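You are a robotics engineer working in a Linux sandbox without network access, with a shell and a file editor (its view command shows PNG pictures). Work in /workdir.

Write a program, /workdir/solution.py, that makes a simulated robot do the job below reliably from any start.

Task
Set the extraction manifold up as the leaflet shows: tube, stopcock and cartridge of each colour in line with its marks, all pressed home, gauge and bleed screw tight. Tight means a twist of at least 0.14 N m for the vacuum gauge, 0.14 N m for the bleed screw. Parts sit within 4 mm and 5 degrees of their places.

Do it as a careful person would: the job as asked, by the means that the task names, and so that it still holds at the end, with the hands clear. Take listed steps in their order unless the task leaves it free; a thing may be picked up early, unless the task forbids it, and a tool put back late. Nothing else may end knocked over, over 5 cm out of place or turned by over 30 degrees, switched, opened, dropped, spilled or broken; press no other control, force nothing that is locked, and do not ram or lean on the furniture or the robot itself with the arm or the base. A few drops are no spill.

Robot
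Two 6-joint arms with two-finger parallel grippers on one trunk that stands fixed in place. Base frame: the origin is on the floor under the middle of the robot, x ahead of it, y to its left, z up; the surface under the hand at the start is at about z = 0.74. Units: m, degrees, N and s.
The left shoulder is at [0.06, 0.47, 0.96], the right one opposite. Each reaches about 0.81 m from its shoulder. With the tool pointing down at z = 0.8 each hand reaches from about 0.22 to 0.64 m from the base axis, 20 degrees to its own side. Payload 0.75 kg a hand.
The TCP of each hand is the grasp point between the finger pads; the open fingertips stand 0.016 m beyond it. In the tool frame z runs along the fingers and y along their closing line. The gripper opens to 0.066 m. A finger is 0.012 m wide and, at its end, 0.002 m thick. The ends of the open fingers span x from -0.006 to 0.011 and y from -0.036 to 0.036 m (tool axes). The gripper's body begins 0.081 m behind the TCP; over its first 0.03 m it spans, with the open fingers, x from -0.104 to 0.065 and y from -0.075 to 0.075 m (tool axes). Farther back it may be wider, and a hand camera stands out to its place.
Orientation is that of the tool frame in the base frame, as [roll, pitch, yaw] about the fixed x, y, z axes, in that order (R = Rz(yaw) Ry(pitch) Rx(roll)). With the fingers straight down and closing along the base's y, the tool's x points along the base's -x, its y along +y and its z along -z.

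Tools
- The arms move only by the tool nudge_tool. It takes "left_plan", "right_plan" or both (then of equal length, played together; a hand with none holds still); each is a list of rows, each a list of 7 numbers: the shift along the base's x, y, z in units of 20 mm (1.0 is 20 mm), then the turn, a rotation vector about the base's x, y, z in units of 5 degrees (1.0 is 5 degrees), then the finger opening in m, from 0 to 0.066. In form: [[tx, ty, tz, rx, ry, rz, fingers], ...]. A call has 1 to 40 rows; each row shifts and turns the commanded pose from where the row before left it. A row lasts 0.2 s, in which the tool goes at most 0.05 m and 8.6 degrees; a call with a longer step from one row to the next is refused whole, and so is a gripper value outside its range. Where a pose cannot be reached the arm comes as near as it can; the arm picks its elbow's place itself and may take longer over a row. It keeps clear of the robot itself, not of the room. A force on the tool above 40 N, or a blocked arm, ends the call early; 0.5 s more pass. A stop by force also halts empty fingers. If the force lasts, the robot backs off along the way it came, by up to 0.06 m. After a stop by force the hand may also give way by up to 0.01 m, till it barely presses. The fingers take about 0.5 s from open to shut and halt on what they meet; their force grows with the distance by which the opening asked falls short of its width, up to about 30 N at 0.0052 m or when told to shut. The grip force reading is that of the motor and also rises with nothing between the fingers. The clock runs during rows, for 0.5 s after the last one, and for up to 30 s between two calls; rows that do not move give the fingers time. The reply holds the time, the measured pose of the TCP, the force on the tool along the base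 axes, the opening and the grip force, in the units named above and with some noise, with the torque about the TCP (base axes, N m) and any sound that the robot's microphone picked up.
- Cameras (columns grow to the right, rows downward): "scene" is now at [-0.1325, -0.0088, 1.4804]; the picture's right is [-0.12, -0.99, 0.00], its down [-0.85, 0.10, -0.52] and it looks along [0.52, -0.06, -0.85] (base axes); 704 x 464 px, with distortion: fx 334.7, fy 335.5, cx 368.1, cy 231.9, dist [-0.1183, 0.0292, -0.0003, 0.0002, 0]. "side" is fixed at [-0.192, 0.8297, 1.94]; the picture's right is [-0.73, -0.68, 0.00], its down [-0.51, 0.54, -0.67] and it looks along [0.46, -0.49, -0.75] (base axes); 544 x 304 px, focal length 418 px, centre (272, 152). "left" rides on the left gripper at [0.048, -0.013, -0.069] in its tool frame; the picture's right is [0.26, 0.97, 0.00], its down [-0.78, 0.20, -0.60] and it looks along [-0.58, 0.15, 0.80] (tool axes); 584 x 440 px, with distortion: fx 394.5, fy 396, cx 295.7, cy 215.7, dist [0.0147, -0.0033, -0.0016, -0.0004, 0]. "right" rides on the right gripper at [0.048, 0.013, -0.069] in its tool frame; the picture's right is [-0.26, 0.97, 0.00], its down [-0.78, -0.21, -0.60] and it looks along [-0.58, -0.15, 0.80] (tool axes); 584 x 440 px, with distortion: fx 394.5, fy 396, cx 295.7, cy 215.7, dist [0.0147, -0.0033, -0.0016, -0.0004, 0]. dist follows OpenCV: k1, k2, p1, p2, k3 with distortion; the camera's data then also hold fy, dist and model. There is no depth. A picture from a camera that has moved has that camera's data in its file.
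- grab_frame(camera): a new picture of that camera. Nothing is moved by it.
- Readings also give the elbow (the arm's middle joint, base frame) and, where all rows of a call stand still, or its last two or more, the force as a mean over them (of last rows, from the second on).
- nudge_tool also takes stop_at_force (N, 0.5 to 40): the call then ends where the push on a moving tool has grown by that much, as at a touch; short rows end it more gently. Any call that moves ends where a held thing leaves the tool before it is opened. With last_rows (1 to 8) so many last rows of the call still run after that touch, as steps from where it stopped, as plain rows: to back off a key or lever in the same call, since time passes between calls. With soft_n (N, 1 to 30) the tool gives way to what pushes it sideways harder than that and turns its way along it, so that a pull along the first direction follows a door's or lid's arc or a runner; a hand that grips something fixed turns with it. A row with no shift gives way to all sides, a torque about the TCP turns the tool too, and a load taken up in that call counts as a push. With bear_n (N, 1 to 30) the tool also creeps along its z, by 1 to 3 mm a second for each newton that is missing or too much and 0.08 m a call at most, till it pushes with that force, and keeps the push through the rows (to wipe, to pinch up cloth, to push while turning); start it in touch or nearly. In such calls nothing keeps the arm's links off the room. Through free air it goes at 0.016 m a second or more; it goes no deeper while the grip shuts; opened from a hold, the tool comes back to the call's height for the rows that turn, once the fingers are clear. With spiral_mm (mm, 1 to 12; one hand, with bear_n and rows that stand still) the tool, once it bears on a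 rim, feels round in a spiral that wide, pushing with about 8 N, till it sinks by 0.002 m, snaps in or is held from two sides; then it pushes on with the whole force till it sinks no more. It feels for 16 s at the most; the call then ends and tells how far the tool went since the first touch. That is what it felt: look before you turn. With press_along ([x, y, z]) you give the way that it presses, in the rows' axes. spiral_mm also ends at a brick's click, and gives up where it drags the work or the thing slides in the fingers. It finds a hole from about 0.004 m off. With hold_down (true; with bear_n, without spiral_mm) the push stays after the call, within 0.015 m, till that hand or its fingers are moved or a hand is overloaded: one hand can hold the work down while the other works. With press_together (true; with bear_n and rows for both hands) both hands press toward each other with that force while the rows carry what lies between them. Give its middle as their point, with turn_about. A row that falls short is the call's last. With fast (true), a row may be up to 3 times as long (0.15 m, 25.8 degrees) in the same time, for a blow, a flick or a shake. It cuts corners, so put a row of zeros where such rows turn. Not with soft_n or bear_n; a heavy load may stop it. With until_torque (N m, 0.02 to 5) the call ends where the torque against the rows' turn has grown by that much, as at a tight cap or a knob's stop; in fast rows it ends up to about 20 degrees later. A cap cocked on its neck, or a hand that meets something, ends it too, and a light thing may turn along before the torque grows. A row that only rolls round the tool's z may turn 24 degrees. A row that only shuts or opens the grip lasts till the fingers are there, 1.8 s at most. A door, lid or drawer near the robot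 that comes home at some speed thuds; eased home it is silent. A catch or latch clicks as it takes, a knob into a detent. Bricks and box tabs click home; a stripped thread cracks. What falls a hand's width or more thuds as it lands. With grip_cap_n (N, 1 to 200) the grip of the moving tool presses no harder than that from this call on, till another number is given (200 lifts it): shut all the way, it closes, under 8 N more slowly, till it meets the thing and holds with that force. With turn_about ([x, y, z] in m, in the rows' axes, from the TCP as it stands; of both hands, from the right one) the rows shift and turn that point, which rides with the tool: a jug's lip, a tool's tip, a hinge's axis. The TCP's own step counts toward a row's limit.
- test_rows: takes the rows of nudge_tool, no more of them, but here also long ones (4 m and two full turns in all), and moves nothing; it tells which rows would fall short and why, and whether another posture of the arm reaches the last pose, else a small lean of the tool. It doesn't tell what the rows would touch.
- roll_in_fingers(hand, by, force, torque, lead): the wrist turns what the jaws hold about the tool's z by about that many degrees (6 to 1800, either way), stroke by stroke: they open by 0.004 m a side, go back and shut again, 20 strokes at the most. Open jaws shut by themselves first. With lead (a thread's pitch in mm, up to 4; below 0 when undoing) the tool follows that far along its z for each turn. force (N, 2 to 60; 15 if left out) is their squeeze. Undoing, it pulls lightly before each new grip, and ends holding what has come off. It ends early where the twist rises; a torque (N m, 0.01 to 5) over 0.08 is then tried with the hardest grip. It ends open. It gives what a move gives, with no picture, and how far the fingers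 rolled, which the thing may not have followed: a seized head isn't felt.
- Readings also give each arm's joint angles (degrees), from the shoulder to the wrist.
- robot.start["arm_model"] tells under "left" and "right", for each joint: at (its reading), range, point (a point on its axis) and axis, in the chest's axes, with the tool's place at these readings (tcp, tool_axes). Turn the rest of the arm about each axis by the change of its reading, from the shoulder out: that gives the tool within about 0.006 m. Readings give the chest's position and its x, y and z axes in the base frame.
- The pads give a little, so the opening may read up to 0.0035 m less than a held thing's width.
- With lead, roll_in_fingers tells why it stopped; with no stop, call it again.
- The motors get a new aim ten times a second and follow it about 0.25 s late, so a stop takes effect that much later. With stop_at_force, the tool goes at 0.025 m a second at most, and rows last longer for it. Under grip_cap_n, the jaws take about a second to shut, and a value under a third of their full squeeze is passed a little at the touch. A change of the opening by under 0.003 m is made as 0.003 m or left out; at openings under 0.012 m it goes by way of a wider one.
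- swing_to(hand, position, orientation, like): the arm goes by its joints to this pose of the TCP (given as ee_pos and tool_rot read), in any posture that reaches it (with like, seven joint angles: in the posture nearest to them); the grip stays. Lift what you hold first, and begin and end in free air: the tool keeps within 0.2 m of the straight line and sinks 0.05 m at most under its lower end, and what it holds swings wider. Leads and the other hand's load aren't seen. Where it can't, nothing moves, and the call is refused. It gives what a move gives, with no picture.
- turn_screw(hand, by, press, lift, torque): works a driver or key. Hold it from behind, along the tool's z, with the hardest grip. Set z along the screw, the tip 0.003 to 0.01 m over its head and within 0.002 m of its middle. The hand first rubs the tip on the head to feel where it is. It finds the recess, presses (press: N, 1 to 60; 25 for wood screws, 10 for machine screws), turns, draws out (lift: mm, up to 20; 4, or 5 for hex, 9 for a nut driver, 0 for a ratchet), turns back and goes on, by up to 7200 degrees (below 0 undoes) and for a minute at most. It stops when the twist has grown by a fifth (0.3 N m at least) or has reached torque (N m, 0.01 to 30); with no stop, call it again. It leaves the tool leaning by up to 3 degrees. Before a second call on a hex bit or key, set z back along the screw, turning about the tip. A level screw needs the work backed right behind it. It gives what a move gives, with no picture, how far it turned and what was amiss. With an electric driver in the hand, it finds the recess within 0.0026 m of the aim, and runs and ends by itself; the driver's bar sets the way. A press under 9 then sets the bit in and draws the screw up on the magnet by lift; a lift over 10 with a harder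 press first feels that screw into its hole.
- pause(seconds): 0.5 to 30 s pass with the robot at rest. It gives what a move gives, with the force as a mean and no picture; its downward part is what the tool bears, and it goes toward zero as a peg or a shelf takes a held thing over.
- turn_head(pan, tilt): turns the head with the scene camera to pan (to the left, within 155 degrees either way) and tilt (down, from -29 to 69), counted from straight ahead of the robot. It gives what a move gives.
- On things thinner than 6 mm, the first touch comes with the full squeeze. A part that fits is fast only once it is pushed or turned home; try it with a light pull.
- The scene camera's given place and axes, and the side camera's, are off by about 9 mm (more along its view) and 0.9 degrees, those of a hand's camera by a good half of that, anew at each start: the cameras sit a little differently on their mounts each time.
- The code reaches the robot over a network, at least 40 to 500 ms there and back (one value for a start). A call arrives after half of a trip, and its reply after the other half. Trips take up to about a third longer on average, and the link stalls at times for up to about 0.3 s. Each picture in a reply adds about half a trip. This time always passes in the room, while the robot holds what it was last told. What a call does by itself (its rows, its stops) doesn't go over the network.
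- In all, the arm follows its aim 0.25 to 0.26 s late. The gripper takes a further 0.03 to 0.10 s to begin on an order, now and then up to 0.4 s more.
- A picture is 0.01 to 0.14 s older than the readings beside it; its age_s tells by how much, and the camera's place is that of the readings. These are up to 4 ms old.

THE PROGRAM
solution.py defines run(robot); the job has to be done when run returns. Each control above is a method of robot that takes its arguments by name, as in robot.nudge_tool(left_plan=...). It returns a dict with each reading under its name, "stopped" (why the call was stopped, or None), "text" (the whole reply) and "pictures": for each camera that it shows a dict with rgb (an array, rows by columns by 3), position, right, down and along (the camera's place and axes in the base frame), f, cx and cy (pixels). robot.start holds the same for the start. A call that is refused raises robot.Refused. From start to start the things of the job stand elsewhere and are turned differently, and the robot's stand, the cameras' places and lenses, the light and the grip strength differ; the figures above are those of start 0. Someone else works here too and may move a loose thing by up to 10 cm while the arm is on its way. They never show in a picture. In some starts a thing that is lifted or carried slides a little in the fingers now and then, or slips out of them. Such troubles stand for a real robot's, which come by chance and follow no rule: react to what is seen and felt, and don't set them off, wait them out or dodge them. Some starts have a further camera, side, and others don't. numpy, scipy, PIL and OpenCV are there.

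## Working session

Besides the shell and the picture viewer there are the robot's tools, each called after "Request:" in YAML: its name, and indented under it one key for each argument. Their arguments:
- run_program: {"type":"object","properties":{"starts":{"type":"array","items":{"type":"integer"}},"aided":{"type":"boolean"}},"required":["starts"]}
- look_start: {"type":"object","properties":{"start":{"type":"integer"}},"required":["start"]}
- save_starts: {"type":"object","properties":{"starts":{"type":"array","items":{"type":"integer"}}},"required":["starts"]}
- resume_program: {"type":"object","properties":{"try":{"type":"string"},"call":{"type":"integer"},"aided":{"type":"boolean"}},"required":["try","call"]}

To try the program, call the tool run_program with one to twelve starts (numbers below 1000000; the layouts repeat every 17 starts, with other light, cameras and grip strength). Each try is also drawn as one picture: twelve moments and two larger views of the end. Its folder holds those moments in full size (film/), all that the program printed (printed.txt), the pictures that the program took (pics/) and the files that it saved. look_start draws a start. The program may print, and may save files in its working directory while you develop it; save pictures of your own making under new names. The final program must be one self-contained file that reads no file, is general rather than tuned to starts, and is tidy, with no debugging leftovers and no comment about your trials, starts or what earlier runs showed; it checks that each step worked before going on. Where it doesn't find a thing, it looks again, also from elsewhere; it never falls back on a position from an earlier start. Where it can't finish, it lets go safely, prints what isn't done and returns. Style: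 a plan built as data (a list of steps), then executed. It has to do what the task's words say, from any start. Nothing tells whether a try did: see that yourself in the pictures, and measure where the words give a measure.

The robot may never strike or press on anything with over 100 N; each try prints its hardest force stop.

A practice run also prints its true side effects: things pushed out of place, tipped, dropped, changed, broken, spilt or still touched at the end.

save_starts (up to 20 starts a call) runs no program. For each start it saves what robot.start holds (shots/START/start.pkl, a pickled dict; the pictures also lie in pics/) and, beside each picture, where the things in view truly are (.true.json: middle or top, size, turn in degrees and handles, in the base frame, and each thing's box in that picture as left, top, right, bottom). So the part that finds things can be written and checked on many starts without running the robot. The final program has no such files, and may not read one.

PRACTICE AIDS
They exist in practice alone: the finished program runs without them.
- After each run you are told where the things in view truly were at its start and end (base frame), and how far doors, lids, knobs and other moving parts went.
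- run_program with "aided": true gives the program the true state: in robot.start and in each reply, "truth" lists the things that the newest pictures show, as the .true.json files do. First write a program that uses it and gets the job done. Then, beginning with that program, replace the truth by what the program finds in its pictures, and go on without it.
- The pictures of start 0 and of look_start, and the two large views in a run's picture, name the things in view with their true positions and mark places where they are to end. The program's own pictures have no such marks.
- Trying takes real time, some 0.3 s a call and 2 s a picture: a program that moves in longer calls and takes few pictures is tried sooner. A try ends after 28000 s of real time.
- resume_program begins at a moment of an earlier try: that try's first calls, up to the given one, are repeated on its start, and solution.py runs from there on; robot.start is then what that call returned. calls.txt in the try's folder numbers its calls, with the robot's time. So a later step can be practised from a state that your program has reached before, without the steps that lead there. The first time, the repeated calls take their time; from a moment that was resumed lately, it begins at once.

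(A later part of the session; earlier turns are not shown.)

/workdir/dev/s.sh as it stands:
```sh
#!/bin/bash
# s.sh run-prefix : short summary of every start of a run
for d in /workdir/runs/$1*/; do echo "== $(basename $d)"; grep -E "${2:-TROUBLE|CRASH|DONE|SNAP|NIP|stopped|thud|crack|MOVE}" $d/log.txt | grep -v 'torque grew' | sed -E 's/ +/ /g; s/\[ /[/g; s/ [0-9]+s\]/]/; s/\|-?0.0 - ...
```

Request:
run_program:
  starts: [100,101,102,103,104,105,106,107,108,109,110,111]
  aided: true

```text
start 100: the program ran to its end; ended at 1700 s after 808 calls; force stops 1, the hardest at 40 N; side effects: none; picture: runs/053_start100/film.png
truly, at the start (base frame, m): manifold tank middle [0.589, -0.06, 0.787], turned 84.0 degrees; tube carrier middle [0.326, 0.31, 0.782], turned -92.0 degrees; manifold lid middle [0.354, -0.284, 0.765], turned -93.0 degrees; red collection tube middle [0.409, 0.192, 0.781], turned -95.0 degrees; yellow collection tube middle [0.42, 0.303, 0.781], turned -95.0 degrees; green collection tube middle [0.406, 0.156, 0.781], turned -95.0 degrees; blue collection tube middle [0.416, 0.266, 0.781], turned -95.0 degrees; purple collection tube middle [0.413, 0.229, 0.781], turned -95.0 degrees; red stopcock middle [0.486, -0.346, 0.766], turned -93.0 degrees; red cartridge middle [0.554, 0.249, 0.781], turned -57.0 degrees; yellow stopcock middle [0.484, -0.383, 0.766], turned -93.0 degrees; yellow cartridge middle [0.614, 0.155, 0.781], turned -57.0 degrees; green stopcock middle [0.49, -0.272, 0.766], turned -93.0 degrees; green cartridge middle [0.574, 0.218, 0.781], turned -57.0 degrees; blue stopcock middle [0.482, -0.42, 0.766], turned -93.0 degrees; blue cartridge middle [0.534, 0.28, 0.781], turned -57.0 degrees
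truly, at the end (base frame, m): manifold tank middle [0.402, -0.002, 0.787], turned 119.0 degrees; tube carrier middle [0.403, -0.004, 0.788], turned -61.0 degrees; manifold lid middle [0.404, -0.009, 0.832], turned -61.0 degrees; red collection tube middle [0.37, 0.056, 0.787], turned -124.0 degrees; yellow collection tube middle [0.387, 0.026, 0.787], turned -135.0 degrees; green collection tube middle [0.403, -0.004, 0.787], turned -106.0 degrees; blue collection tube middle [0.42, -0.034, 0.787], turned -150.0 degrees; purple collection tube middle [0.436, -0.064, 0.787], turned -151.0 degrees; red stopcock middle [0.365, 0.054, 0.867], turned -60.0 degrees; red cartridge middle [0.369, 0.056, 0.914], turned -91.0 degrees; yellow stopcock middle [0.381, 0.024, 0.867], turned -61.0 degrees; yellow cartridge middle [0.385, 0.026, 0.914], turned -91.0 degrees; green stopcock middle [0.398, -0.005, 0.867], turned -62.0 degrees; green cartridge middle [0.401, -0.004, 0.914], turned -76.0 degrees; blue stopcock middle [0.414, -0.035, 0.867], turned -61.0 degrees; blue cartridge middle [0.418, -0.033, 0.914], turned -139.0 degrees

start 101: the program ran to its end; ended at 1393 s after 712 calls; force stops 0; side effects: none; picture: runs/053_start101/film.png
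truly, at the start (base frame, m): manifold tank middle [0.526, 0.0, 0.787], turned -43.0 degrees; tube carrier middle [0.334, 0.295, 0.782], turned -87.0 degrees; manifold lid middle [0.318, -0.368, 0.765], turned -93.0 degrees; red collection tube middle [0.42, 0.216, 0.781], turned -87.0 degrees; yellow collection tube middle [0.414, 0.327, 0.781], turned -87.0 degrees; green collection tube middle [0.423, 0.179, 0.781], turned -87.0 degrees; blue collection tube middle [0.416, 0.29, 0.781], turned -87.0 degrees; purple collection tube middle [0.418, 0.253, 0.781], turned -87.0 degrees; red stopcock middle [0.46, -0.288, 0.766], turned -121.0 degrees; red cartridge middle [0.523, 0.279, 0.781], turned -94.0 degrees; yellow stopcock middle [0.442, -0.32, 0.766], turned -121.0 degrees; yellow cartridge middle [0.516, 0.168, 0.781], turned -94.0 degrees; green stopcock middle [0.498, -0.225, 0.766], turned -121.0 degrees; green cartridge middle [0.521, 0.242, 0.781], turned -94.0 degrees; blue stopcock middle [0.423, -0.352, 0.766], turned -121.0 degrees; blue cartridge middle [0.526, 0.316, 0.781], turned -94.0 degrees
truly, at the end (base frame, m): manifold tank middle [0.35, -0.016, 0.787], turned -84.0 degrees; tube carrier middle [0.351, -0.016, 0.788], turned -83.0 degrees; manifold lid middle [0.35, -0.021, 0.832], turned -84.0 degrees; red collection tube middle [0.343, 0.051, 0.787], turned -129.0 degrees; yellow collection tube middle [0.347, 0.018, 0.787], turned -149.0 degrees; green collection tube middle [0.351, -0.016, 0.787], turned -112.0 degrees; blue collection tube middle [0.355, -0.05, 0.787], turned -173.0 degrees; purple collection tube middle [0.359, -0.084, 0.787], turned -155.0 degrees; red stopcock middle [0.337, 0.052, 0.867], turned -84.0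 degrees; red cartridge middle [0.342, 0.052, 0.914], turned -143.0 degrees; yellow stopcock middle [0.341, 0.018, 0.867], turned -81.0 degrees; yellow cartridge middle [0.346, 0.018, 0.914], turned -96.0 degrees; green stopcock middle [0.345, -0.016, 0.867], turned -84.0 degrees; green cartridge middle [0.349, -0.016, 0.914], turned -65.0 degrees; blue stopcock middle [0.349, -0.05, 0.867], turned -83.0 degrees; blue cartridge middle [0.353, -0.049, 0.914], turned -99.0 degrees

start 102: the program ran to its end; ended at 1610 s after 741 calls; force stops 2, the hardest at 44 N; side effects: none; picture: runs/053_start102/film.png
truly, at the start (base frame, m): manifold tank middle [0.427, -0.066, 0.787], turned -105.0 degrees; tube carrier middle [0.434, 0.249, 0.782], turned -80.0 degrees; manifold lid middle [0.406, -0.397, 0.765], turned -91.0 degrees; red collection tube middle [0.573, 0.169, 0.781], turned -76.0 degrees; yellow collection tube middle [0.547, 0.277, 0.781], turned -76.0 degrees; green collection tube middle [0.582, 0.133, 0.781], turned -76.0 degrees; blue collection tube middle [0.556, 0.241, 0.781], turned -76.0 degrees; purple collection tube middle [0.565, 0.205, 0.781], turned -76.0 degrees; red stopcock middle [0.56, -0.278, 0.766], turned -90.0 degrees; red cartridge middle [0.666, 0.257, 0.781], turned -86.0 degrees; yellow stopcock middle [0.561, -0.315, 0.766], turned -90.0 degrees; yellow cartridge middle [0.673, 0.146, 0.781], turned -86.0 degrees; green stopcock middle [0.56, -0.204, 0.766], turned -90.0 degrees; green cartridge middle [0.668, 0.22, 0.781], turned -86.0 degrees; blue stopcock middle [0.561, -0.352, 0.766], turned -90.0 degrees; blue cartridge middle [0.664, 0.293, 0.781], turned -86.0 degrees
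truly, at the end (base frame, m): manifold tank middle [0.371, -0.035, 0.787], turned -96.0 degrees; tube carrier middle [0.372, -0.036, 0.788], turned -96.0 degrees; manifold lid middle [0.37, -0.041, 0.832], turned -96.0 degrees; red collection tube middle [0.38, 0.031, 0.787], turned -66.0 degrees; yellow collection tube middle [0.376, -0.002, 0.787], turned -169.0 degrees; green collection tube middle [0.372, -0.036, 0.787], turned -124.0 degrees; blue collection tube middle [0.369, -0.069, 0.787], turned -124.0 degrees; purple collection tube middle [0.366, -0.104, 0.787], turned -86.0 degrees; red stopcock middle [0.373, 0.033, 0.867], turned -97.0 degrees; red cartridge middle [0.377, 0.032, 0.914], turned -126.0 degrees; yellow stopcock middle [0.37, -0.001, 0.867], turned -95.0 degrees; yellow cartridge middle [0.374, -0.001, 0.914], turned -110.0 degrees; green stopcock middle [0.366, -0.035, 0.867], turned -96.0 degrees; green cartridge middle [0.371, -0.035, 0.914], turned -156.0 degrees; blue stopcock middle [0.363, -0.068, 0.867], turned -97.0 degrees; blue cartridge middle [0.368, -0.069, 0.914], turned -125.0 degrees

start 103: the program ran to its end; ended at 201 s after 75 calls; force stops 0; side effects: none; picture: runs/053_start103/film.png
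truly, at the start (base frame, m): manifold tank middle [0.61, -0.089, 0.787], turned 119.0 degrees; tube carrier middle [0.443, 0.08, 0.782], turned -90.0 degrees; manifold lid middle [0.438, -0.398, 0.765], turned -84.0 degrees; red collection tube middle [0.55, 0.176, 0.781], turned -119.0 degrees; yellow collection tube middle [0.603, 0.273, 0.781], turned -119.0 degrees; green collection tube middle [0.532, 0.143, 0.781], turned -119.0 degrees; blue collection tube middle [0.585, 0.241, 0.781], turned -119.0 degrees; purple collection tube middle [0.567, 0.208, 0.781], turned -119.0 degrees; red stopcock middle [0.56, -0.404, 0.766], turned -77.0 degrees; red cartridge middle [0.68, 0.251, 0.781], turned -82.0 degrees; yellow stopcock middle [0.568, -0.44, 0.766], turned -77.0 degrees; yellow cartridge middle [0.696, 0.141, 0.781], turned -82.0 degrees; green stopcock middle [0.543, -0.332, 0.766], turned -77.0 degrees; green cartridge middle [0.685, 0.214, 0.781], turned -82.0 degrees; blue stopcock middle [0.577, -0.476, 0.766], turned -77.0 degrees; blue cartridge middle [0.675, 0.287, 0.781], turned -82.0 degrees
truly, at the end (base frame, m): manifold tank middle [0.61, -0.089, 0.787], turned 119.0 degrees; tube carrier middle [0.437, 0.087, 0.782], turned -91.0 degrees; manifold lid middle [0.474, -0.478, 0.765], turned 104.0 degrees; red collection tube middle [0.55, 0.176, 0.781], turned -119.0 degrees; yellow collection tube middle [0.603, 0.273, 0.781], turned -119.0 degrees; green collection tube middle [0.532, 0.143, 0.781], turned -119.0 degrees; blue collection tube middle [0.585, 0.241, 0.781], turned -119.0 degrees; purple collection tube middle [0.567, 0.208, 0.781], turned -119.0 degrees; red stopcock middle [0.56, -0.404, 0.766], turned -77.0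 degrees; red cartridge middle [0.68, 0.251, 0.781], turned -82.0 degrees; yellow stopcock middle [0.568, -0.44, 0.766], turned -77.0 degrees; yellow cartridge middle [0.696, 0.141, 0.781], turned -82.0 degrees; green stopcock middle [0.543, -0.332, 0.766], turned -77.0 degrees; green cartridge middle [0.685, 0.214, 0.781], turned -82.0 degrees; blue stopcock middle [0.577, -0.476, 0.766], turned -77.0 degrees; blue cartridge middle [0.675, 0.287, 0.781], turned -82.0 degrees
failed in bring the tank within reach for the carrier there is no way to bring the tank within reach

start 104: the program ran to its end; ended at 1487 s after 718 calls; force stops 1, the hardest at 40 N; side effects: none; picture: runs/053_start104/film.png
truly, at the start (base frame, m): manifold tank middle [0.387, -0.079, 0.787], turned -160.0 degrees; tube carrier middle [0.265, 0.291, 0.782], turned -86.0 degrees; manifold lid middle [0.296, -0.337, 0.765], turned -88.0 degrees; red collection tube middle [0.419, 0.253, 0.781], turned -63.0 degrees; yellow collection tube middle [0.37, 0.352, 0.781], turned -63.0 degrees; green collection tube middle [0.436, 0.22, 0.781], turned -63.0 degrees; blue collection tube middle [0.386, 0.319, 0.781], turned -63.0 degrees; purple collection tube middle [0.403, 0.286, 0.781], turned -63.0 degrees; red stopcock middle [0.41, -0.357, 0.766], turned -96.0 degrees; red cartridge middle [0.515, 0.328, 0.781], turned -87.0 degrees; yellow stopcock middle [0.405, -0.394, 0.766], turned -96.0 degrees; yellow cartridge middle [0.521, 0.217, 0.781], turned -87.0 degrees; green stopcock middle [0.418, -0.283, 0.766], turned -96.0 degrees; green cartridge middle [0.517, 0.291, 0.781], turned -87.0 degrees; blue stopcock middle [0.401, -0.431, 0.766], turned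 -96.0 degrees; blue cartridge middle [0.513, 0.365, 0.781], turned -87.0 degrees
truly, at the end (base frame, m): manifold tank middle [0.292, -0.03, 0.787], turned -91.0 degrees; tube carrier middle [0.292, -0.031, 0.788], turned -91.0 degrees; manifold lid middle [0.291, -0.036, 0.832], turned -91.0 degrees; red collection tube middle [0.293, 0.038, 0.787], turned -119.0 degrees; yellow collection tube middle [0.293, 0.003, 0.787], turned -137.0 degrees; green collection tube middle [0.292, -0.03, 0.787], turned -120.0 degrees; blue collection tube middle [0.291, -0.064, 0.787], turned -108.0 degrees; purple collection tube middle [0.29, -0.099, 0.787], turned -90.0 degrees; red stopcock middle [0.288, 0.038, 0.867], turned -91.0 degrees; red cartridge middle [0.293, 0.037, 0.914], turned -151.0 degrees; yellow stopcock middle [0.287, 0.004, 0.867], turned -91.0 degrees; yellow cartridge middle [0.292, 0.003, 0.914], turned -121.0 degrees; green stopcock middle [0.287, -0.03, 0.867], turned -91.0 degrees; green cartridge middle [0.291, -0.03, 0.914], turned -90.0 degrees; blue stopcock middle [0.286, -0.064, 0.867], turned -91.0 degrees; blue cartridge middle [0.29, -0.064, 0.914], turned -106.0 degrees

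start 105: the program ran to its end; ended at 1615 s after 781 calls; force stops 0; side effects: none; picture: runs/053_start105/film.png
truly, at the start (base frame, m): manifold tank middle [0.423, 0.066, 0.787], turned 169.0 degrees; tube carrier middle [0.314, 0.318, 0.782], turned -91.0 degrees; manifold lid middle [0.345, -0.202, 0.765], turned 80.0 degrees; red collection tube middle [0.409, 0.211, 0.781], turned -92.0 degrees; yellow collection tube middle [0.414, 0.322, 0.781], turned -92.0 degrees; green collection tube middle [0.408, 0.174, 0.781], turned -92.0 degrees; blue collection tube middle [0.412, 0.285, 0.781], turned -92.0 degrees; purple collection tube middle [0.411, 0.248, 0.781], turned -92.0 degrees; red stopcock middle [0.473, -0.22, 0.766], turned -88.0 degrees; red cartridge middle [0.547, 0.323, 0.781], turned -102.0 degrees; yellow stopcock middle [0.475, -0.257, 0.766], turned -88.0 degrees; yellow cartridge middle [0.524, 0.214, 0.781], turned -102.0 degrees; green stopcock middle [0.471, -0.146, 0.766], turned -88.0 degrees; green cartridge middle [0.539, 0.287, 0.781], turned -102.0 degrees; blue stopcock middle [0.476, -0.294, 0.766], turned -88.0 degrees; blue cartridge middle [0.555, 0.359, 0.781], turned -102.0 degrees
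truly, at the end (base frame, m): manifold tank middle [0.343, -0.061, 0.787], turned -93.0 degrees; tube carrier middle [0.342, -0.062, 0.788], turned -93.0 degrees; manifold lid middle [0.342, -0.067, 0.832], turned -93.0 degrees; red collection tube middle [0.345, 0.006, 0.787], turned -15.0 degrees; yellow collection tube middle [0.343, -0.027, 0.787], turned -52.0 degrees; green collection tube middle [0.341, -0.062, 0.787], turned -34.0 degrees; blue collection tube middle [0.339, -0.096, 0.787], turned 16.0 degrees; purple collection tube middle [0.337, -0.13, 0.787], turned 24.0 degrees; red stopcock middle [0.342, 0.007, 0.867], turned -93.0 degrees; red cartridge middle [0.346, 0.006, 0.914], turned -155.0 degrees; yellow stopcock middle [0.34, -0.027, 0.867], turned -94.0 degrees; yellow cartridge middle [0.345, -0.028, 0.914], turned -138.0 degrees; green stopcock middle [0.338, -0.061, 0.867], turned -93.0 degrees; green cartridge middle [0.342, -0.061, 0.914], turned 161.0 degrees; blue stopcock middle [0.336, -0.095, 0.867], turned -94.0 degrees; blue cartridge middle [0.34, -0.095, 0.914], turned -124.0 degrees

start 106: the program ran to its end; ended at 1468 s after 719 calls; force stops 0; side effects: none; picture: runs/053_start106/film.png
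truly, at the start (base frame, m): manifold tank middle [0.464, -0.133, 0.787], turned -93.0 degrees; tube carrier middle [0.326, 0.245, 0.782], turned -97.0 degrees; manifold lid middle [0.302, -0.445, 0.765], turned -96.0 degrees; red collection tube middle [0.435, 0.142, 0.781], turned -85.0 degrees; yellow collection tube middle [0.424, 0.253, 0.781], turned -85.0 degrees; green collection tube middle [0.438, 0.105, 0.781], turned -85.0 degrees; blue collection tube middle [0.428, 0.216, 0.781], turned -85.0 degrees; purple collection tube middle [0.431, 0.179, 0.781], turned -85.0 degrees; red stopcock middle [0.434, -0.413, 0.766], turned -95.0 degrees; red cartridge middle [0.532, 0.189, 0.781], turned -105.0 degrees; yellow stopcock middle [0.431, -0.45, 0.766], turned -95.0 degrees; yellow cartridge middle [0.503, 0.082, 0.781], turned -105.0 degrees; green stopcock middle [0.44, -0.339, 0.766], turned -95.0 degrees; green cartridge middle [0.523, 0.154, 0.781], turned -105.0 degrees; blue stopcock middle [0.428, -0.486, 0.766], turned -95.0 degrees; blue cartridge middle [0.542, 0.225, 0.781], turned -105.0 degrees
truly, at the end (base frame, m): manifold tank middle [0.29, -0.068, 0.787], turned -93.0 degrees; tube carrier middle [0.29, -0.067, 0.788], turned -93.0 degrees; manifold lid middle [0.29, -0.074, 0.832], turned -93.0 degrees; red collection tube middle [0.294, 0.0, 0.787], turned -138.0 degrees; yellow collection tube middle [0.292, -0.034, 0.787], turned -160.0 degrees; green collection tube middle [0.29, -0.068, 0.787], turned -117.0 degrees; blue collection tube middle [0.288, -0.102, 0.787], turned -109.0 degrees; purple collection tube middle [0.286, -0.135, 0.787], turned -121.0 degrees; red stopcock middle [0.289, 0.0, 0.867], turned -93.0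 degrees; red cartridge middle [0.294, 0.0, 0.914], turned -138.0 degrees; yellow stopcock middle [0.287, -0.034, 0.867], turned -95.0 degrees; yellow cartridge middle [0.292, -0.034, 0.914], turned -123.0 degrees; green stopcock middle [0.285, -0.068, 0.867], turned -94.0 degrees; green cartridge middle [0.29, -0.068, 0.914], turned -78.0 degrees; blue stopcock middle [0.283, -0.102, 0.867], turned -92.0 degrees; blue cartridge middle [0.288, -0.102, 0.914], turned -120.0 degrees

start 107: the program ran to its end; ended at 1476 s after 705 calls; force stops 0; side effects: none; picture: runs/053_start107/film.png
truly, at the start (base frame, m): manifold tank middle [0.524, -0.037, 0.787], turned 7.0 degrees; tube carrier middle [0.383, 0.399, 0.782], turned 87.0 degrees; manifold lid middle [0.374, -0.279, 0.765], turned -89.0 degrees; red collection tube middle [0.486, 0.253, 0.781], turned -82.0 degrees; yellow collection tube middle [0.47, 0.363, 0.781], turned -82.0 degrees; green collection tube middle [0.491, 0.216, 0.781], turned -82.0 degrees; blue collection tube middle [0.475, 0.326, 0.781], turned -82.0 degrees; purple collection tube middle [0.48, 0.289, 0.781], turned -82.0 degrees; red stopcock middle [0.516, -0.275, 0.766], turned -96.0 degrees; red cartridge middle [0.658, 0.359, 0.781], turned -89.0 degrees; yellow stopcock middle [0.512, -0.312, 0.766], turned -96.0 degrees; yellow cartridge middle [0.66, 0.248, 0.781], turned -89.0 degrees; green stopcock middle [0.524, -0.201, 0.766], turned -96.0 degrees; green cartridge middle [0.659, 0.322, 0.781], turned -89.0 degrees; blue stopcock middle [0.508, -0.348, 0.766], turned -96.0 degrees; blue cartridge middle [0.658, 0.396, 0.781], turned -89.0 degrees
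truly, at the end (base frame, m): manifold tank middle [0.416, 0.021, 0.787], turned 108.0 degrees; tube carrier middle [0.416, 0.021, 0.788], turned -72.0 degrees; manifold lid middle [0.417, 0.015, 0.832], turned -72.0 degrees; red collection tube middle [0.395, 0.085, 0.787], turned -133.0 degrees; yellow collection tube middle [0.405, 0.054, 0.787], turned -132.0 degrees; green collection tube middle [0.416, 0.022, 0.787], turned -117.0 degrees; blue collection tube middle [0.427, -0.011, 0.787], turned -116.0 degrees; purple collection tube middle [0.438, -0.044, 0.787], turned -26.0 degrees; red stopcock middle [0.39, 0.084, 0.867], turned -71.0 degrees; red cartridge middle [0.395, 0.085, 0.914], turned -117.0 degrees; yellow stopcock middle [0.401, 0.051, 0.867], turned -72.0 degrees; yellow cartridge middle [0.405, 0.052, 0.914], turned -132.0 degrees; green stopcock middle [0.411, 0.019, 0.867], turned -74.0 degrees; green cartridge middle [0.416, 0.02, 0.914], turned -176.0 degrees; blue stopcock middle [0.422, -0.014, 0.867], turned -70.0 degrees; blue cartridge middle [0.426, -0.012, 0.914], turned -117.0 degrees

start 108: the program ran to its end; ended at 1538 s after 770 calls; force stops 2, the hardest at 42 N; side effects: none; picture: runs/053_start108/film.png
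truly, at the start (base frame, m): manifold tank middle [0.491, -0.054, 0.787], turned -105.0 degrees; tube carrier middle [0.298, 0.302, 0.782], turned -95.0 degrees; manifold lid middle [0.283, -0.06, 0.765], turned 95.0 degrees; red collection tube middle [0.399, 0.226, 0.781], turned -101.0 degrees; yellow collection tube middle [0.419, 0.335, 0.781], turned -101.0 degrees; green collection tube middle [0.392, 0.189, 0.781], turned -101.0 degrees; blue collection tube middle [0.412, 0.298, 0.781], turned -101.0 degrees; purple collection tube middle [0.406, 0.262, 0.781], turned -101.0 degrees; red stopcock middle [0.391, -0.343, 0.766], turned -87.0 degrees; red cartridge middle [0.521, 0.257, 0.781], turned -68.0 degrees; yellow stopcock middle [0.393, -0.38, 0.766], turned -87.0 degrees; yellow cartridge middle [0.563, 0.155, 0.781], turned -68.0 degrees; green stopcock middle [0.387, -0.269, 0.766], turned -87.0 degrees; green cartridge middle [0.535, 0.223, 0.781], turned -68.0 degrees; blue stopcock middle [0.395, -0.417, 0.766], turned -87.0 degrees; blue cartridge middle [0.507, 0.292, 0.781], turned -68.0 degrees
truly, at the end (base frame, m): manifold tank middle [0.375, -0.023, 0.787], turned -87.0 degrees; tube carrier middle [0.375, -0.023, 0.788], turned -87.0 degrees; manifold lid middle [0.376, -0.029, 0.832], turned -87.0 degrees; red collection tube middle [0.371, 0.044, 0.787], turned -150.0 degrees; yellow collection tube middle [0.373, 0.01, 0.787], turned -156.0 degrees; green collection tube middle [0.374, -0.023, 0.787], turned 154.0 degrees; blue collection tube middle [0.377, -0.057, 0.787], turned 167.0 degrees; purple collection tube middle [0.38, -0.091, 0.787], turned 169.0 degrees; red stopcock middle [0.367, 0.044, 0.867], turned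 -87.0 degrees; red cartridge middle [0.372, 0.044, 0.914], turned -102.0 degrees; yellow stopcock middle [0.369, 0.011, 0.867], turned -87.0 degrees; yellow cartridge middle [0.374, 0.011, 0.914], turned -87.0 degrees; green stopcock middle [0.371, -0.023, 0.867], turned -87.0 degrees; green cartridge middle [0.376, -0.023, 0.914], turned -72.0 degrees; blue stopcock middle [0.373, -0.057, 0.867], turned -86.0 degrees; blue cartridge middle [0.378, -0.057, 0.914], turned -73.0 degrees

start 109: the program ran to its end; ended at 1655 s after 726 calls; force stops 1, the hardest at 42 N; side effects: none; picture: runs/053_start109/film.png
truly, at the start (base frame, m): manifold tank middle [0.515, -0.019, 0.787], turned -50.0 degrees; tube carrier middle [0.38, 0.275, 0.782], turned 88.0 degrees; manifold lid middle [0.403, -0.314, 0.765], turned -91.0 degrees; red collection tube middle [0.505, 0.198, 0.781], turned -88.0 degrees; yellow collection tube middle [0.5, 0.309, 0.781], turned -88.0 degrees; green collection tube middle [0.506, 0.161, 0.781], turned -88.0 degrees; blue collection tube middle [0.502, 0.272, 0.781], turned -88.0 degrees; purple collection tube middle [0.503, 0.235, 0.781], turned -88.0 degrees; red stopcock middle [0.499, -0.349, 0.766], turned -103.0 degrees; red cartridge middle [0.61, 0.294, 0.781], turned -65.0 degrees; yellow stopcock middle [0.491, -0.385, 0.766], turned -103.0 degrees; yellow cartridge middle [0.656, 0.193, 0.781], turned -65.0 degrees; green stopcock middle [0.515, -0.277, 0.766], turned -103.0 degrees; green cartridge middle [0.625, 0.26, 0.781], turned -65.0 degrees; blue stopcock middle [0.483, -0.422, 0.766], turned -103.0 degrees; blue cartridge middle [0.594, 0.328, 0.781], turned -65.0 degrees
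truly, at the end (base frame, m): manifold tank middle [0.416, 0.011, 0.787], turned -80.0 degrees; tube carrier middle [0.417, 0.011, 0.788], turned -79.0 degrees; manifold lid middle [0.417, 0.003, 0.832], turned -79.0 degrees; red collection tube middle [0.405, 0.078, 0.787], turned -143.0 degrees; yellow collection tube middle [0.411, 0.044, 0.787], turned -143.0 degrees; green collection tube middle [0.417, 0.011, 0.787], turned -124.0 degrees; blue collection tube middle [0.423, -0.022, 0.787], turned -169.0 degrees; purple collection tube middle [0.429, -0.056, 0.787], turned -152.0 degrees; red stopcock middle [0.399, 0.075, 0.867], turned -79.0 degrees; red cartridge middle [0.404, 0.075, 0.914], turned -94.0 degrees; yellow stopcock middle [0.405, 0.042, 0.867], turned -79.0 degrees; yellow cartridge middle [0.41, 0.042, 0.914], turned -94.0 degrees; green stopcock middle [0.411, 0.008, 0.867], turned -79.0 degrees; green cartridge middle [0.416, 0.009, 0.914], turned -64.0 degrees; blue stopcock middle [0.417, -0.025, 0.867], turned -80.0 degrees; blue cartridge middle [0.422, -0.024, 0.914], turned -110.0 degrees

start 110: the program ran to its end; ended at 1460 s after 727 calls; force stops 0; side effects: none; picture: runs/053_start110/film.png
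truly, at the start (base frame, m): manifold tank middle [0.579, -0.027, 0.787], turned -70.0 degrees; tube carrier middle [0.392, 0.092, 0.782], turned 76.0 degrees; manifold lid middle [0.398, -0.257, 0.765], turned -93.0 degrees; red collection tube middle [0.533, 0.259, 0.781], turned -79.0 degrees; yellow collection tube middle [0.512, 0.368, 0.781], turned -79.0 degrees; green collection tube middle [0.54, 0.223, 0.781], turned -79.0 degrees; blue collection tube middle [0.519, 0.332, 0.781], turned -79.0 degrees; purple collection tube middle [0.526, 0.295, 0.781], turned -79.0 degrees; red stopcock middle [0.491, -0.336, 0.766], turned -89.0 degrees; red cartridge middle [0.634, 0.292, 0.781], turned -80.0 degrees; yellow stopcock middle [0.491, -0.373, 0.766], turned -89.0 degrees; yellow cartridge middle [0.654, 0.182, 0.781], turned -80.0 degrees; green stopcock middle [0.49, -0.262, 0.766], turned -89.0 degrees; green cartridge middle [0.64, 0.255, 0.781], turned -80.0 degrees; blue stopcock middle [0.492, -0.41, 0.766], turned -89.0 degrees; blue cartridge middle [0.627, 0.328, 0.781], turned -80.0 degrees
truly, at the end (base frame, m): manifold tank middle [0.388, -0.014, 0.787], turned -88.0 degrees; tube carrier middle [0.39, -0.014, 0.788], turned -88.0 degrees; manifold lid middle [0.388, -0.021, 0.832], turned -87.0 degrees; red collection tube middle [0.387, 0.054, 0.787], turned -74.0 degrees; yellow collection tube middle [0.388, 0.02, 0.787], turned -75.0 degrees; green collection tube middle [0.39, -0.014, 0.787], turned -28.0 degrees; blue collection tube middle [0.391, -0.048, 0.787], turned -102.0 degrees; purple collection tube middle [0.392, -0.083, 0.787], turned -87.0 degrees; red stopcock middle [0.38, 0.053, 0.867], turned -87.0 degrees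; red cartridge middle [0.385, 0.053, 0.914], turned -117.0 degrees; yellow stopcock middle [0.382, 0.019, 0.867], turned -88.0 degrees; yellow cartridge middle [0.386, 0.019, 0.914], turned -117.0 degrees; green stopcock middle [0.383, -0.015, 0.867], turned -88.0 degrees; green cartridge middle [0.388, -0.015, 0.914], turned -72.0 degrees; blue stopcock middle [0.385, -0.049, 0.867], turned -87.0 degrees; blue cartridge middle [0.389, -0.049, 0.914], turned -117.0 degrees

start 111: the program ran to its end; ended at 1683 s after 795 calls; force stops 1, the hardest at 42 N; side effects: none; picture: runs/053_start111/film.png
truly, at the start (base frame, m): manifold tank middle [0.428, -0.029, 0.787], turned -113.0 degrees; tube carrier middle [0.254, 0.256, 0.782], turned -90.0 degrees; manifold lid middle [0.245, -0.306, 0.765], turned -93.0 degrees; red collection tube middle [0.333, 0.25, 0.781], turned -96.0 degrees; yellow collection tube middle [0.345, 0.361, 0.781], turned -96.0 degrees; green collection tube middle [0.329, 0.214, 0.781], turned -96.0 degrees; blue collection tube middle [0.341, 0.324, 0.781], turned -96.0 degrees; purple collection tube middle [0.337, 0.287, 0.781], turned -96.0 degrees; red stopcock middle [0.353, -0.287, 0.766], turned -88.0 degrees; red cartridge middle [0.432, 0.294, 0.781], turned -100.0 degrees; yellow stopcock middle [0.354, -0.324, 0.766], turned -88.0 degrees; yellow cartridge middle [0.413, 0.185, 0.781], turned -100.0 degrees; green stopcock middle [0.35, -0.213, 0.766], turned -88.0 degrees; green cartridge middle [0.425, 0.257, 0.781], turned -100.0 degrees; blue stopcock middle [0.355, -0.361, 0.766], turned -88.0 degrees; blue cartridge middle [0.438, 0.33, 0.781], turned -100.0 degrees
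truly, at the end (base frame, m): manifold tank middle [0.36, -0.025, 0.787], turned -66.0 degrees; tube carrier middle [0.36, -0.025, 0.788], turned -67.0 degrees; manifold lid middle [0.362, -0.032, 0.832], turned -66.0 degrees; red collection tube middle [0.333, 0.038, 0.787], turned -129.0 degrees; yellow collection tube middle [0.347, 0.006, 0.787], turned -139.0 degrees; green collection tube middle [0.36, -0.025, 0.787], turned -112.0 degrees; blue collection tube middle [0.373, -0.057, 0.787], turned -93.0 degrees; purple collection tube middle [0.388, -0.087, 0.787], turned -83.0 degrees; red stopcock middle [0.329, 0.033, 0.867], turned -66.0 degrees; red cartridge middle [0.333, 0.035, 0.914], turned -126.0 degrees; yellow stopcock middle [0.342, 0.002, 0.867], turned -65.0 degrees; yellow cartridge middle [0.346, 0.004, 0.914], turned -127.0 degrees; green stopcock middle [0.356, -0.029, 0.867], turned -66.0 degrees; green cartridge middle [0.36, -0.027, 0.914], turned -81.0 degrees; blue stopcock middle [0.369, -0.06, 0.867], turned -65.0 degrees; blue cartridge middle [0.374, -0.058, 0.914], turned -111.0 degrees
```

```bash
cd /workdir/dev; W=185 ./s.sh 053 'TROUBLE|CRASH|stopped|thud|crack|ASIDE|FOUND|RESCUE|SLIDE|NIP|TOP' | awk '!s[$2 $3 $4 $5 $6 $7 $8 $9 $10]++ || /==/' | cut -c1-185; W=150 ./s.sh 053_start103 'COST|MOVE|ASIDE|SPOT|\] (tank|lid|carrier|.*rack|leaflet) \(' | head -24
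```

```text
== 053_start100
[257] nudge r 30 go<travel<sight<insert F [1.1 -0.2 0.7] w0.0 z927.7 heard: thud stopped in row 7 (right hand): the held thing left the tool; the commanded pose is now the measured one
[257] TROUBLE Trouble the gauge has slipped out of the fingers @ send:1814<glide:947<_glide:2859<go:988<travel:1411<sight:1855<insert:1985<deliver:2646<fit:2636<screw_in:2696
[262] FOUND black gauge (551.6 -447.2 775.4|-161.8 76.5 6.6) lean 176 centre [0.55 -0.446 0.753]
[262] RESCUE right cost 1.45 to None (448.7 -546.5 759.5|-13.7 90.7 33.5) grip (-8.0 1.8 20.0|4.8 42.2 -12.3) tool (543.9 -441.3 757.0|151.1 -51.6 52.0) leans 38 138
[282] FOUND black gauge (444.0 -537.4 761.8|-108.4 -3.2 -89.2) lean 93 centre [0.463 -0.526 0.761]
[282] RESCUE right cost 0.40 to screw rack (33.0 0.0 10.0 30.0) grip (2.8 -1.5 31.5|-150.2 37.2 67.2) tool (471.0 -521.0 762.4|36.6 -130.9 15.2) leans 45 48
[345] FOUND black gauge (572.1 -342.5 750.4|1.6 -0.3 -100.0) lean 1 centre [0.572 -0.343 0.773]
[415] NIP [0.25 0.23] friction 0.04
[529] NIP [0.18 0.18 0.25 0.28] friction 0.04
[742] SLIDE glance<snap_in<insert<deliver (1.8 0.4 2.1|-0.2 -0.7 -0.0) s0.45
[751] nudge l 6 push<press_top<insert<deliver F [-6.3 8.3 -2.8] w0.3 z968.1 stopped in row 6 (left hand): the force on the tool passed its limit at 40 N (the readings are from after the
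[751] TOP 22 False [2.3 -1.2 3.8]
== 053_start101
[62] SLIDE watch<put_in_tank<deliver<fit (-0.4 -0.1 -4.7|-0.3 0.1 0.2) s0.87
[314] NIP [0.16 0.22 0.3 ] friction 0.05
[428] NIP [0.11 0.16 0.2 0.17 0.21 0.31] friction 0.08
== 053_start102
[84] nudge l 8 go<rise<fetch<fit F [0.4 0.2 -0.8] w0.0 z855.0 stopped in row 7 (left hand): the held thing left the tool; the commanded pose is now the measured one
[84] TROUBLE Trouble the purple tube has slipped out of the fingers @ send:1814<glide:947<_glide:2859<go:988<rise:1887<fetch:1926<fit:2635
[89] FOUND purple tube (560.8 201.9 744.4|-0.3 0.9 -76.5) lean 1 centre [0.561 0.202 0.787]
[328] NIP [0.16 0.18 0.21 0.22 0.38] friction 0.07
[441] NIP [0.15 0.26 0.26] friction 0.03
[638] nudge l 7 push<snap_in<insert<deliver F [1.1 -0.1 4. ] w14.4 z940.0 stopped in row 7 (left hand): the force on the tool passed its limit at 40 N (the readings are from after the s
[648] TOP 22 False [-0.5 -0.6 1.8]
[651] TOP 27 False [-0.6 -0.4 1.5]
[654] nudge l 6 push<press_top<insert<deliver F [2.5 -3.8 2.7] w0.4 z972.3 stopped in row 6 (left hand): the force on the tool passed its limit at 44 N (the readings are from after the 
[654] TOP 32 False [-0.2 -0.5 2.5]
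== 053_start103
[37] ASIDE carrier
[48] nudge l 33 go<travel<set_down<put_back F [-10.1 8.8 -2.5] w0.0 z927.5 stopped in row 6 (left hand): the held thing left the tool; the commanded pose is now the measured one
[48] TROUBLE Trouble the carrier has slipped out of the fingers @ send:1814<glide:947<_glide:2859<go:988<travel:1411<set_down:1946<put_back:1965<set_aside:2610<bring_tank:2593
[53] FOUND carrier (438.0 91.5 740.5|-0.0 0.2 -90.5) lean 0 centre [0.435 0.092 0.785]
[53] ASIDE lid
[75] FOUND lid (477.6 -480.1 744.0|1.1 1.2 104.6) lean 1 centre [0.484 -0.474 0.781]
[75] TROUBLE Trouble there is no way to bring the tank within reach @ bring_tank:2596
== 053_start104
[55] TROUBLE Moved the carrier has moved @ look:1309<sight:1856<fetch:1910<fit:2635
[317] NIP [0.23 0.34] friction 0.07
[425] NIP [0.21 0.23 0.26] friction 0.04
[625] nudge l 6 push<press_top<insert<deliver F [1. -1.8 1.3] w0.1 z971.9 stopped in row 6 (left hand): the force on the tool passed its limit at 40 N (the readings are from after the s
[625] TOP 22 False [0.1 -1.5 2.6]
== 053_start105
[57] FOUND lid (580.6 -399.6 741.4|0.1 -0.1 44.8) lean 0 centre [0.588 -0.402 0.778]
[263] SLIDE put_in_tank<deliver<fit (0.8 0.0 -0.0|-0.1 5.9 0.3) s0.92
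[266] SLIDE load_over<put_in_tank<deliver<fit (0.7 0.1 -0.6|0.2 5.7 0.2) s0.95
[266] TROUBLE Trouble the lid does not go into the tank @ put_in_tank:2684<deliver:2648<fit:2636
[365] NIP [0.09 0.13 0.15 0.17 0.16 0.22 0.19 0.3 ] friction 0.09
[487] NIP [0.16 0.23 0.28] friction 0.08
[563] SLIDE glance<snap_in<insert<deliver (0.2 -0.4 3.7|1.2 0.3 -3.1) s0.65
== 053_start106
[320] NIP [0.23 0.23 0.15 0.36] friction 0.08
[430] NIP [0.21 0.29] friction 0.04
[523] SLIDE look<sight<insert<deliver (0.8 -0.7 -0.2|0.3 -0.1 -26.0) s0.63
== 053_start107
[332] NIP [0.21 0.21 0.18 0.22 0.32] friction 0.08
[436] NIP [0.16 0.27 0.27] friction 0.05
== 053_start108
[322] NIP [0.23 0.2 0.29] friction 0.05
[433] NIP [0.19 0.24 0.26] friction 0.05
[464] SLIDE glance<snap_in<insert<deliver (0.0 0.0 8.6|1.3 0.6 0.0) s0.83
[473] nudge r 6 push<press_top<insert<deliver F [0.4 -0.6 0.3] w0.0 z903.4 stopped in row 6 (right hand): the force on the tool passed its limit at 40 N (the readings are from after the
[473] TOP 22 False [0.4 0.7 1.7]
[528] SLIDE glance<snap_in<insert<deliver (-0.3 -0.2 4.0|0.7 0.0 0.6) s0.71
[530] SLIDE glance<snap_in<insert<deliver (0.1 0.9 4.6|1.1 0.4 -1.1) s0.76
[539] TOP 22 False [-0.2 0.7 -0. ]
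[543] TOP 27 False [-0.4 -0.9 0.1]
[548] nudge r 6 push<press_top<insert<deliver F [4.6 7.6 1.7] w0.0 z902.2 stopped in row 6 (right hand): the force on the tool passed its limit at 42 N (the readings are from after the 
[548] TOP 32 False [0.5 -0.4 -0. ]
[705] SLIDE glance<look<line_up<insert (0.2 0.1 -0.8|-0.0 -4.5 0.5) s0.71
== 053_start109
[318] NIP [0.12 0.21 0.22 0.24 0.25] friction 0.07
[428] NIP [0.2 0.22 0.2 0.18 0.17 0.21 0.27] friction 0.04
[483] SLIDE glance<snap_in<insert<deliver (-0.2 -0.5 4.9|1.0 0.5 4.8) s0.65
[659] TOP 22 False [0.2 0.3 0.8]
[662] TOP 27 False [0.3 0.1 0.6]
[666] nudge l 6 push<press_top<insert<deliver F [3.1 -5.5 3. ] w0.0 z972.1 stopped in row 6 (left hand): the force on the tool passed its limit at 42 N (the readings are from after the 
[666] TOP 32 False [-0.1 -0.2 2. ]
== 053_start110
[58] FOUND lid (601.4 -519.5 739.8|-0.2 0.7 -165.1) lean 0 centre [0.596 -0.514 0.777]
[140] SLIDE load_over<slide_in<insert<deliver (0.1 -0.1 0.6|0.2 4.9 0.6) s0.79
[281] SLIDE tug<thread_in<insert<deliver (0.2 0.1 -0.1|0.2 4.9 -1.0) s0.55
[346] NIP [0.25 0.21 0.23 0.28] friction 0.04
[462] NIP [0.13 0.2 0.23 0.21 0.27] friction 0.04
== 053_start111
[341] NIP [0.1 0.13 0.17 0.27 0.24] friction 0.06
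[461] NIP [0.2 0.22 0.34] friction 0.05
[492] SLIDE glance<snap_in<insert<deliver (-0.2 2.0 1.6|-0.9 -0.2 0.1) s0.57
[494] SLIDE glance<snap_in<insert<deliver (0.0 0.1 8.5|0.9 0.2 -0.8) s0.72
[503] TOP 22 False [0.4 -0.2 0.8]
[509] nudge r 6 push<press_top<insert<deliver F [3. 5.1 1.3] w0.0 z902.7 stopped in row 6 (right hand): the force on the tool passed its limit at 42 N (the readings are from after the s
[509] TOP 27 False [1.2 0.8 1.7]
== 053_start103
[37] tank (613.3 -84.2 -60.0)
[37] carrier (444.9 84.7 -89.3)
[37] lid (441.9 -388.7 -83.8)
[37] tube rack (567.9 213.2 -118.2)
[37] cartridge rack (686.5 220.5 -81.2)
[37] stopcock rack (567.5 -397.5 -76.7)
[37] screw rack (685.3 -345.8 -63.7)
[37] leaflet (883.0 -177.6 -83.7)
[37] COST inf
[37] COST 2.77
[37] COST inf
[37] ASIDE carrier
[47] SPOT (600.0 420.0 15.0)
[53] COST inf
[53] COST inf
[53] ASIDE lid
[63] SPOT (480.0 -480.0 105.0)
[75] COST inf
[75] COST inf
[75] COST inf
[75] COST inf
[75] COST inf
[75] COST inf
```

```bash
cd /workdir/dev; ls; grep -n "aside" p11_crew.py | head -50
```

```text
TR.pkl
b.sh
bak10
bak11
bak12
bak13
bak14
bak5
bak6
bak7
bak8
bak9
clean049.py
dbg.py
drun.py
dv.py
e1.py
e10.py
e11.py
e12.py
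e2.py
e3.py
e4.py
e40.py
e5.py
e50.py
e51.py
e6.py
e60.py
e61.py
e7.py
e8.py
e9.py
e_body.py
ed.py
fin.sh
fl.py
geo.py
l.sh
m.py
maps.pkl
mk.sh
mont.py
names.py
p10_fitter.py
p11_crew.py
p12_strays.py
p13_run.py
p1_base.py
p2_solids.py
p3_vision.py
p4_things.py
p5_arm.py
p6_bench.py
p7_hand.py
p8_racks.py
p9_plan.py
plot.py
r.py
s.sh
t1.py
t10.py
t11.py
t12.py
t13.py
t14.py
t15.py
t16.py
t17.py
t18.py
t19.py
t2.py
t20.py
t21.py
t22.py
t23.py
t24.py
t25.py
t26.py
t27.py
t28.py
t29.py
t3.py
t30.py
t31.py
t32.py
t33.py
t34.py
t4.py
t40.py
t41.py
t5.py
t50.py
t51.py
t52.py
t53.py
t54.py
t55.py
t56.py
t57.py
t58.py
t59.py
t6.py
t60.py
t61.py
t62.py
t63.py
t64.py
t65.py
t66.py
t67.py
t68.py
t69.py
t7.py
t70.py
t71.py
t72.py
t73.py
t74.py
t75.py
t76.py
t77.py
t8.py
t80.py
t81.py
t82.py
t83.py
t9.py
t90.py
t91.py
t92.py
t93.py
t94.py
t95.py
t96.py
t97.py
x.sh
x0.py
xrun.py
28:        self.aside, self.mapped = [], False
75:        The carrier or the lid is set aside if it is badly in the way."""
81:            loose = [t for t in (bench.carrier, bench.lid) if t not in tank.stack + self.aside]
85:                    self.set_aside(thing)
97:    def set_aside(self, thing):
101:        self.aside.append(thing)
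```

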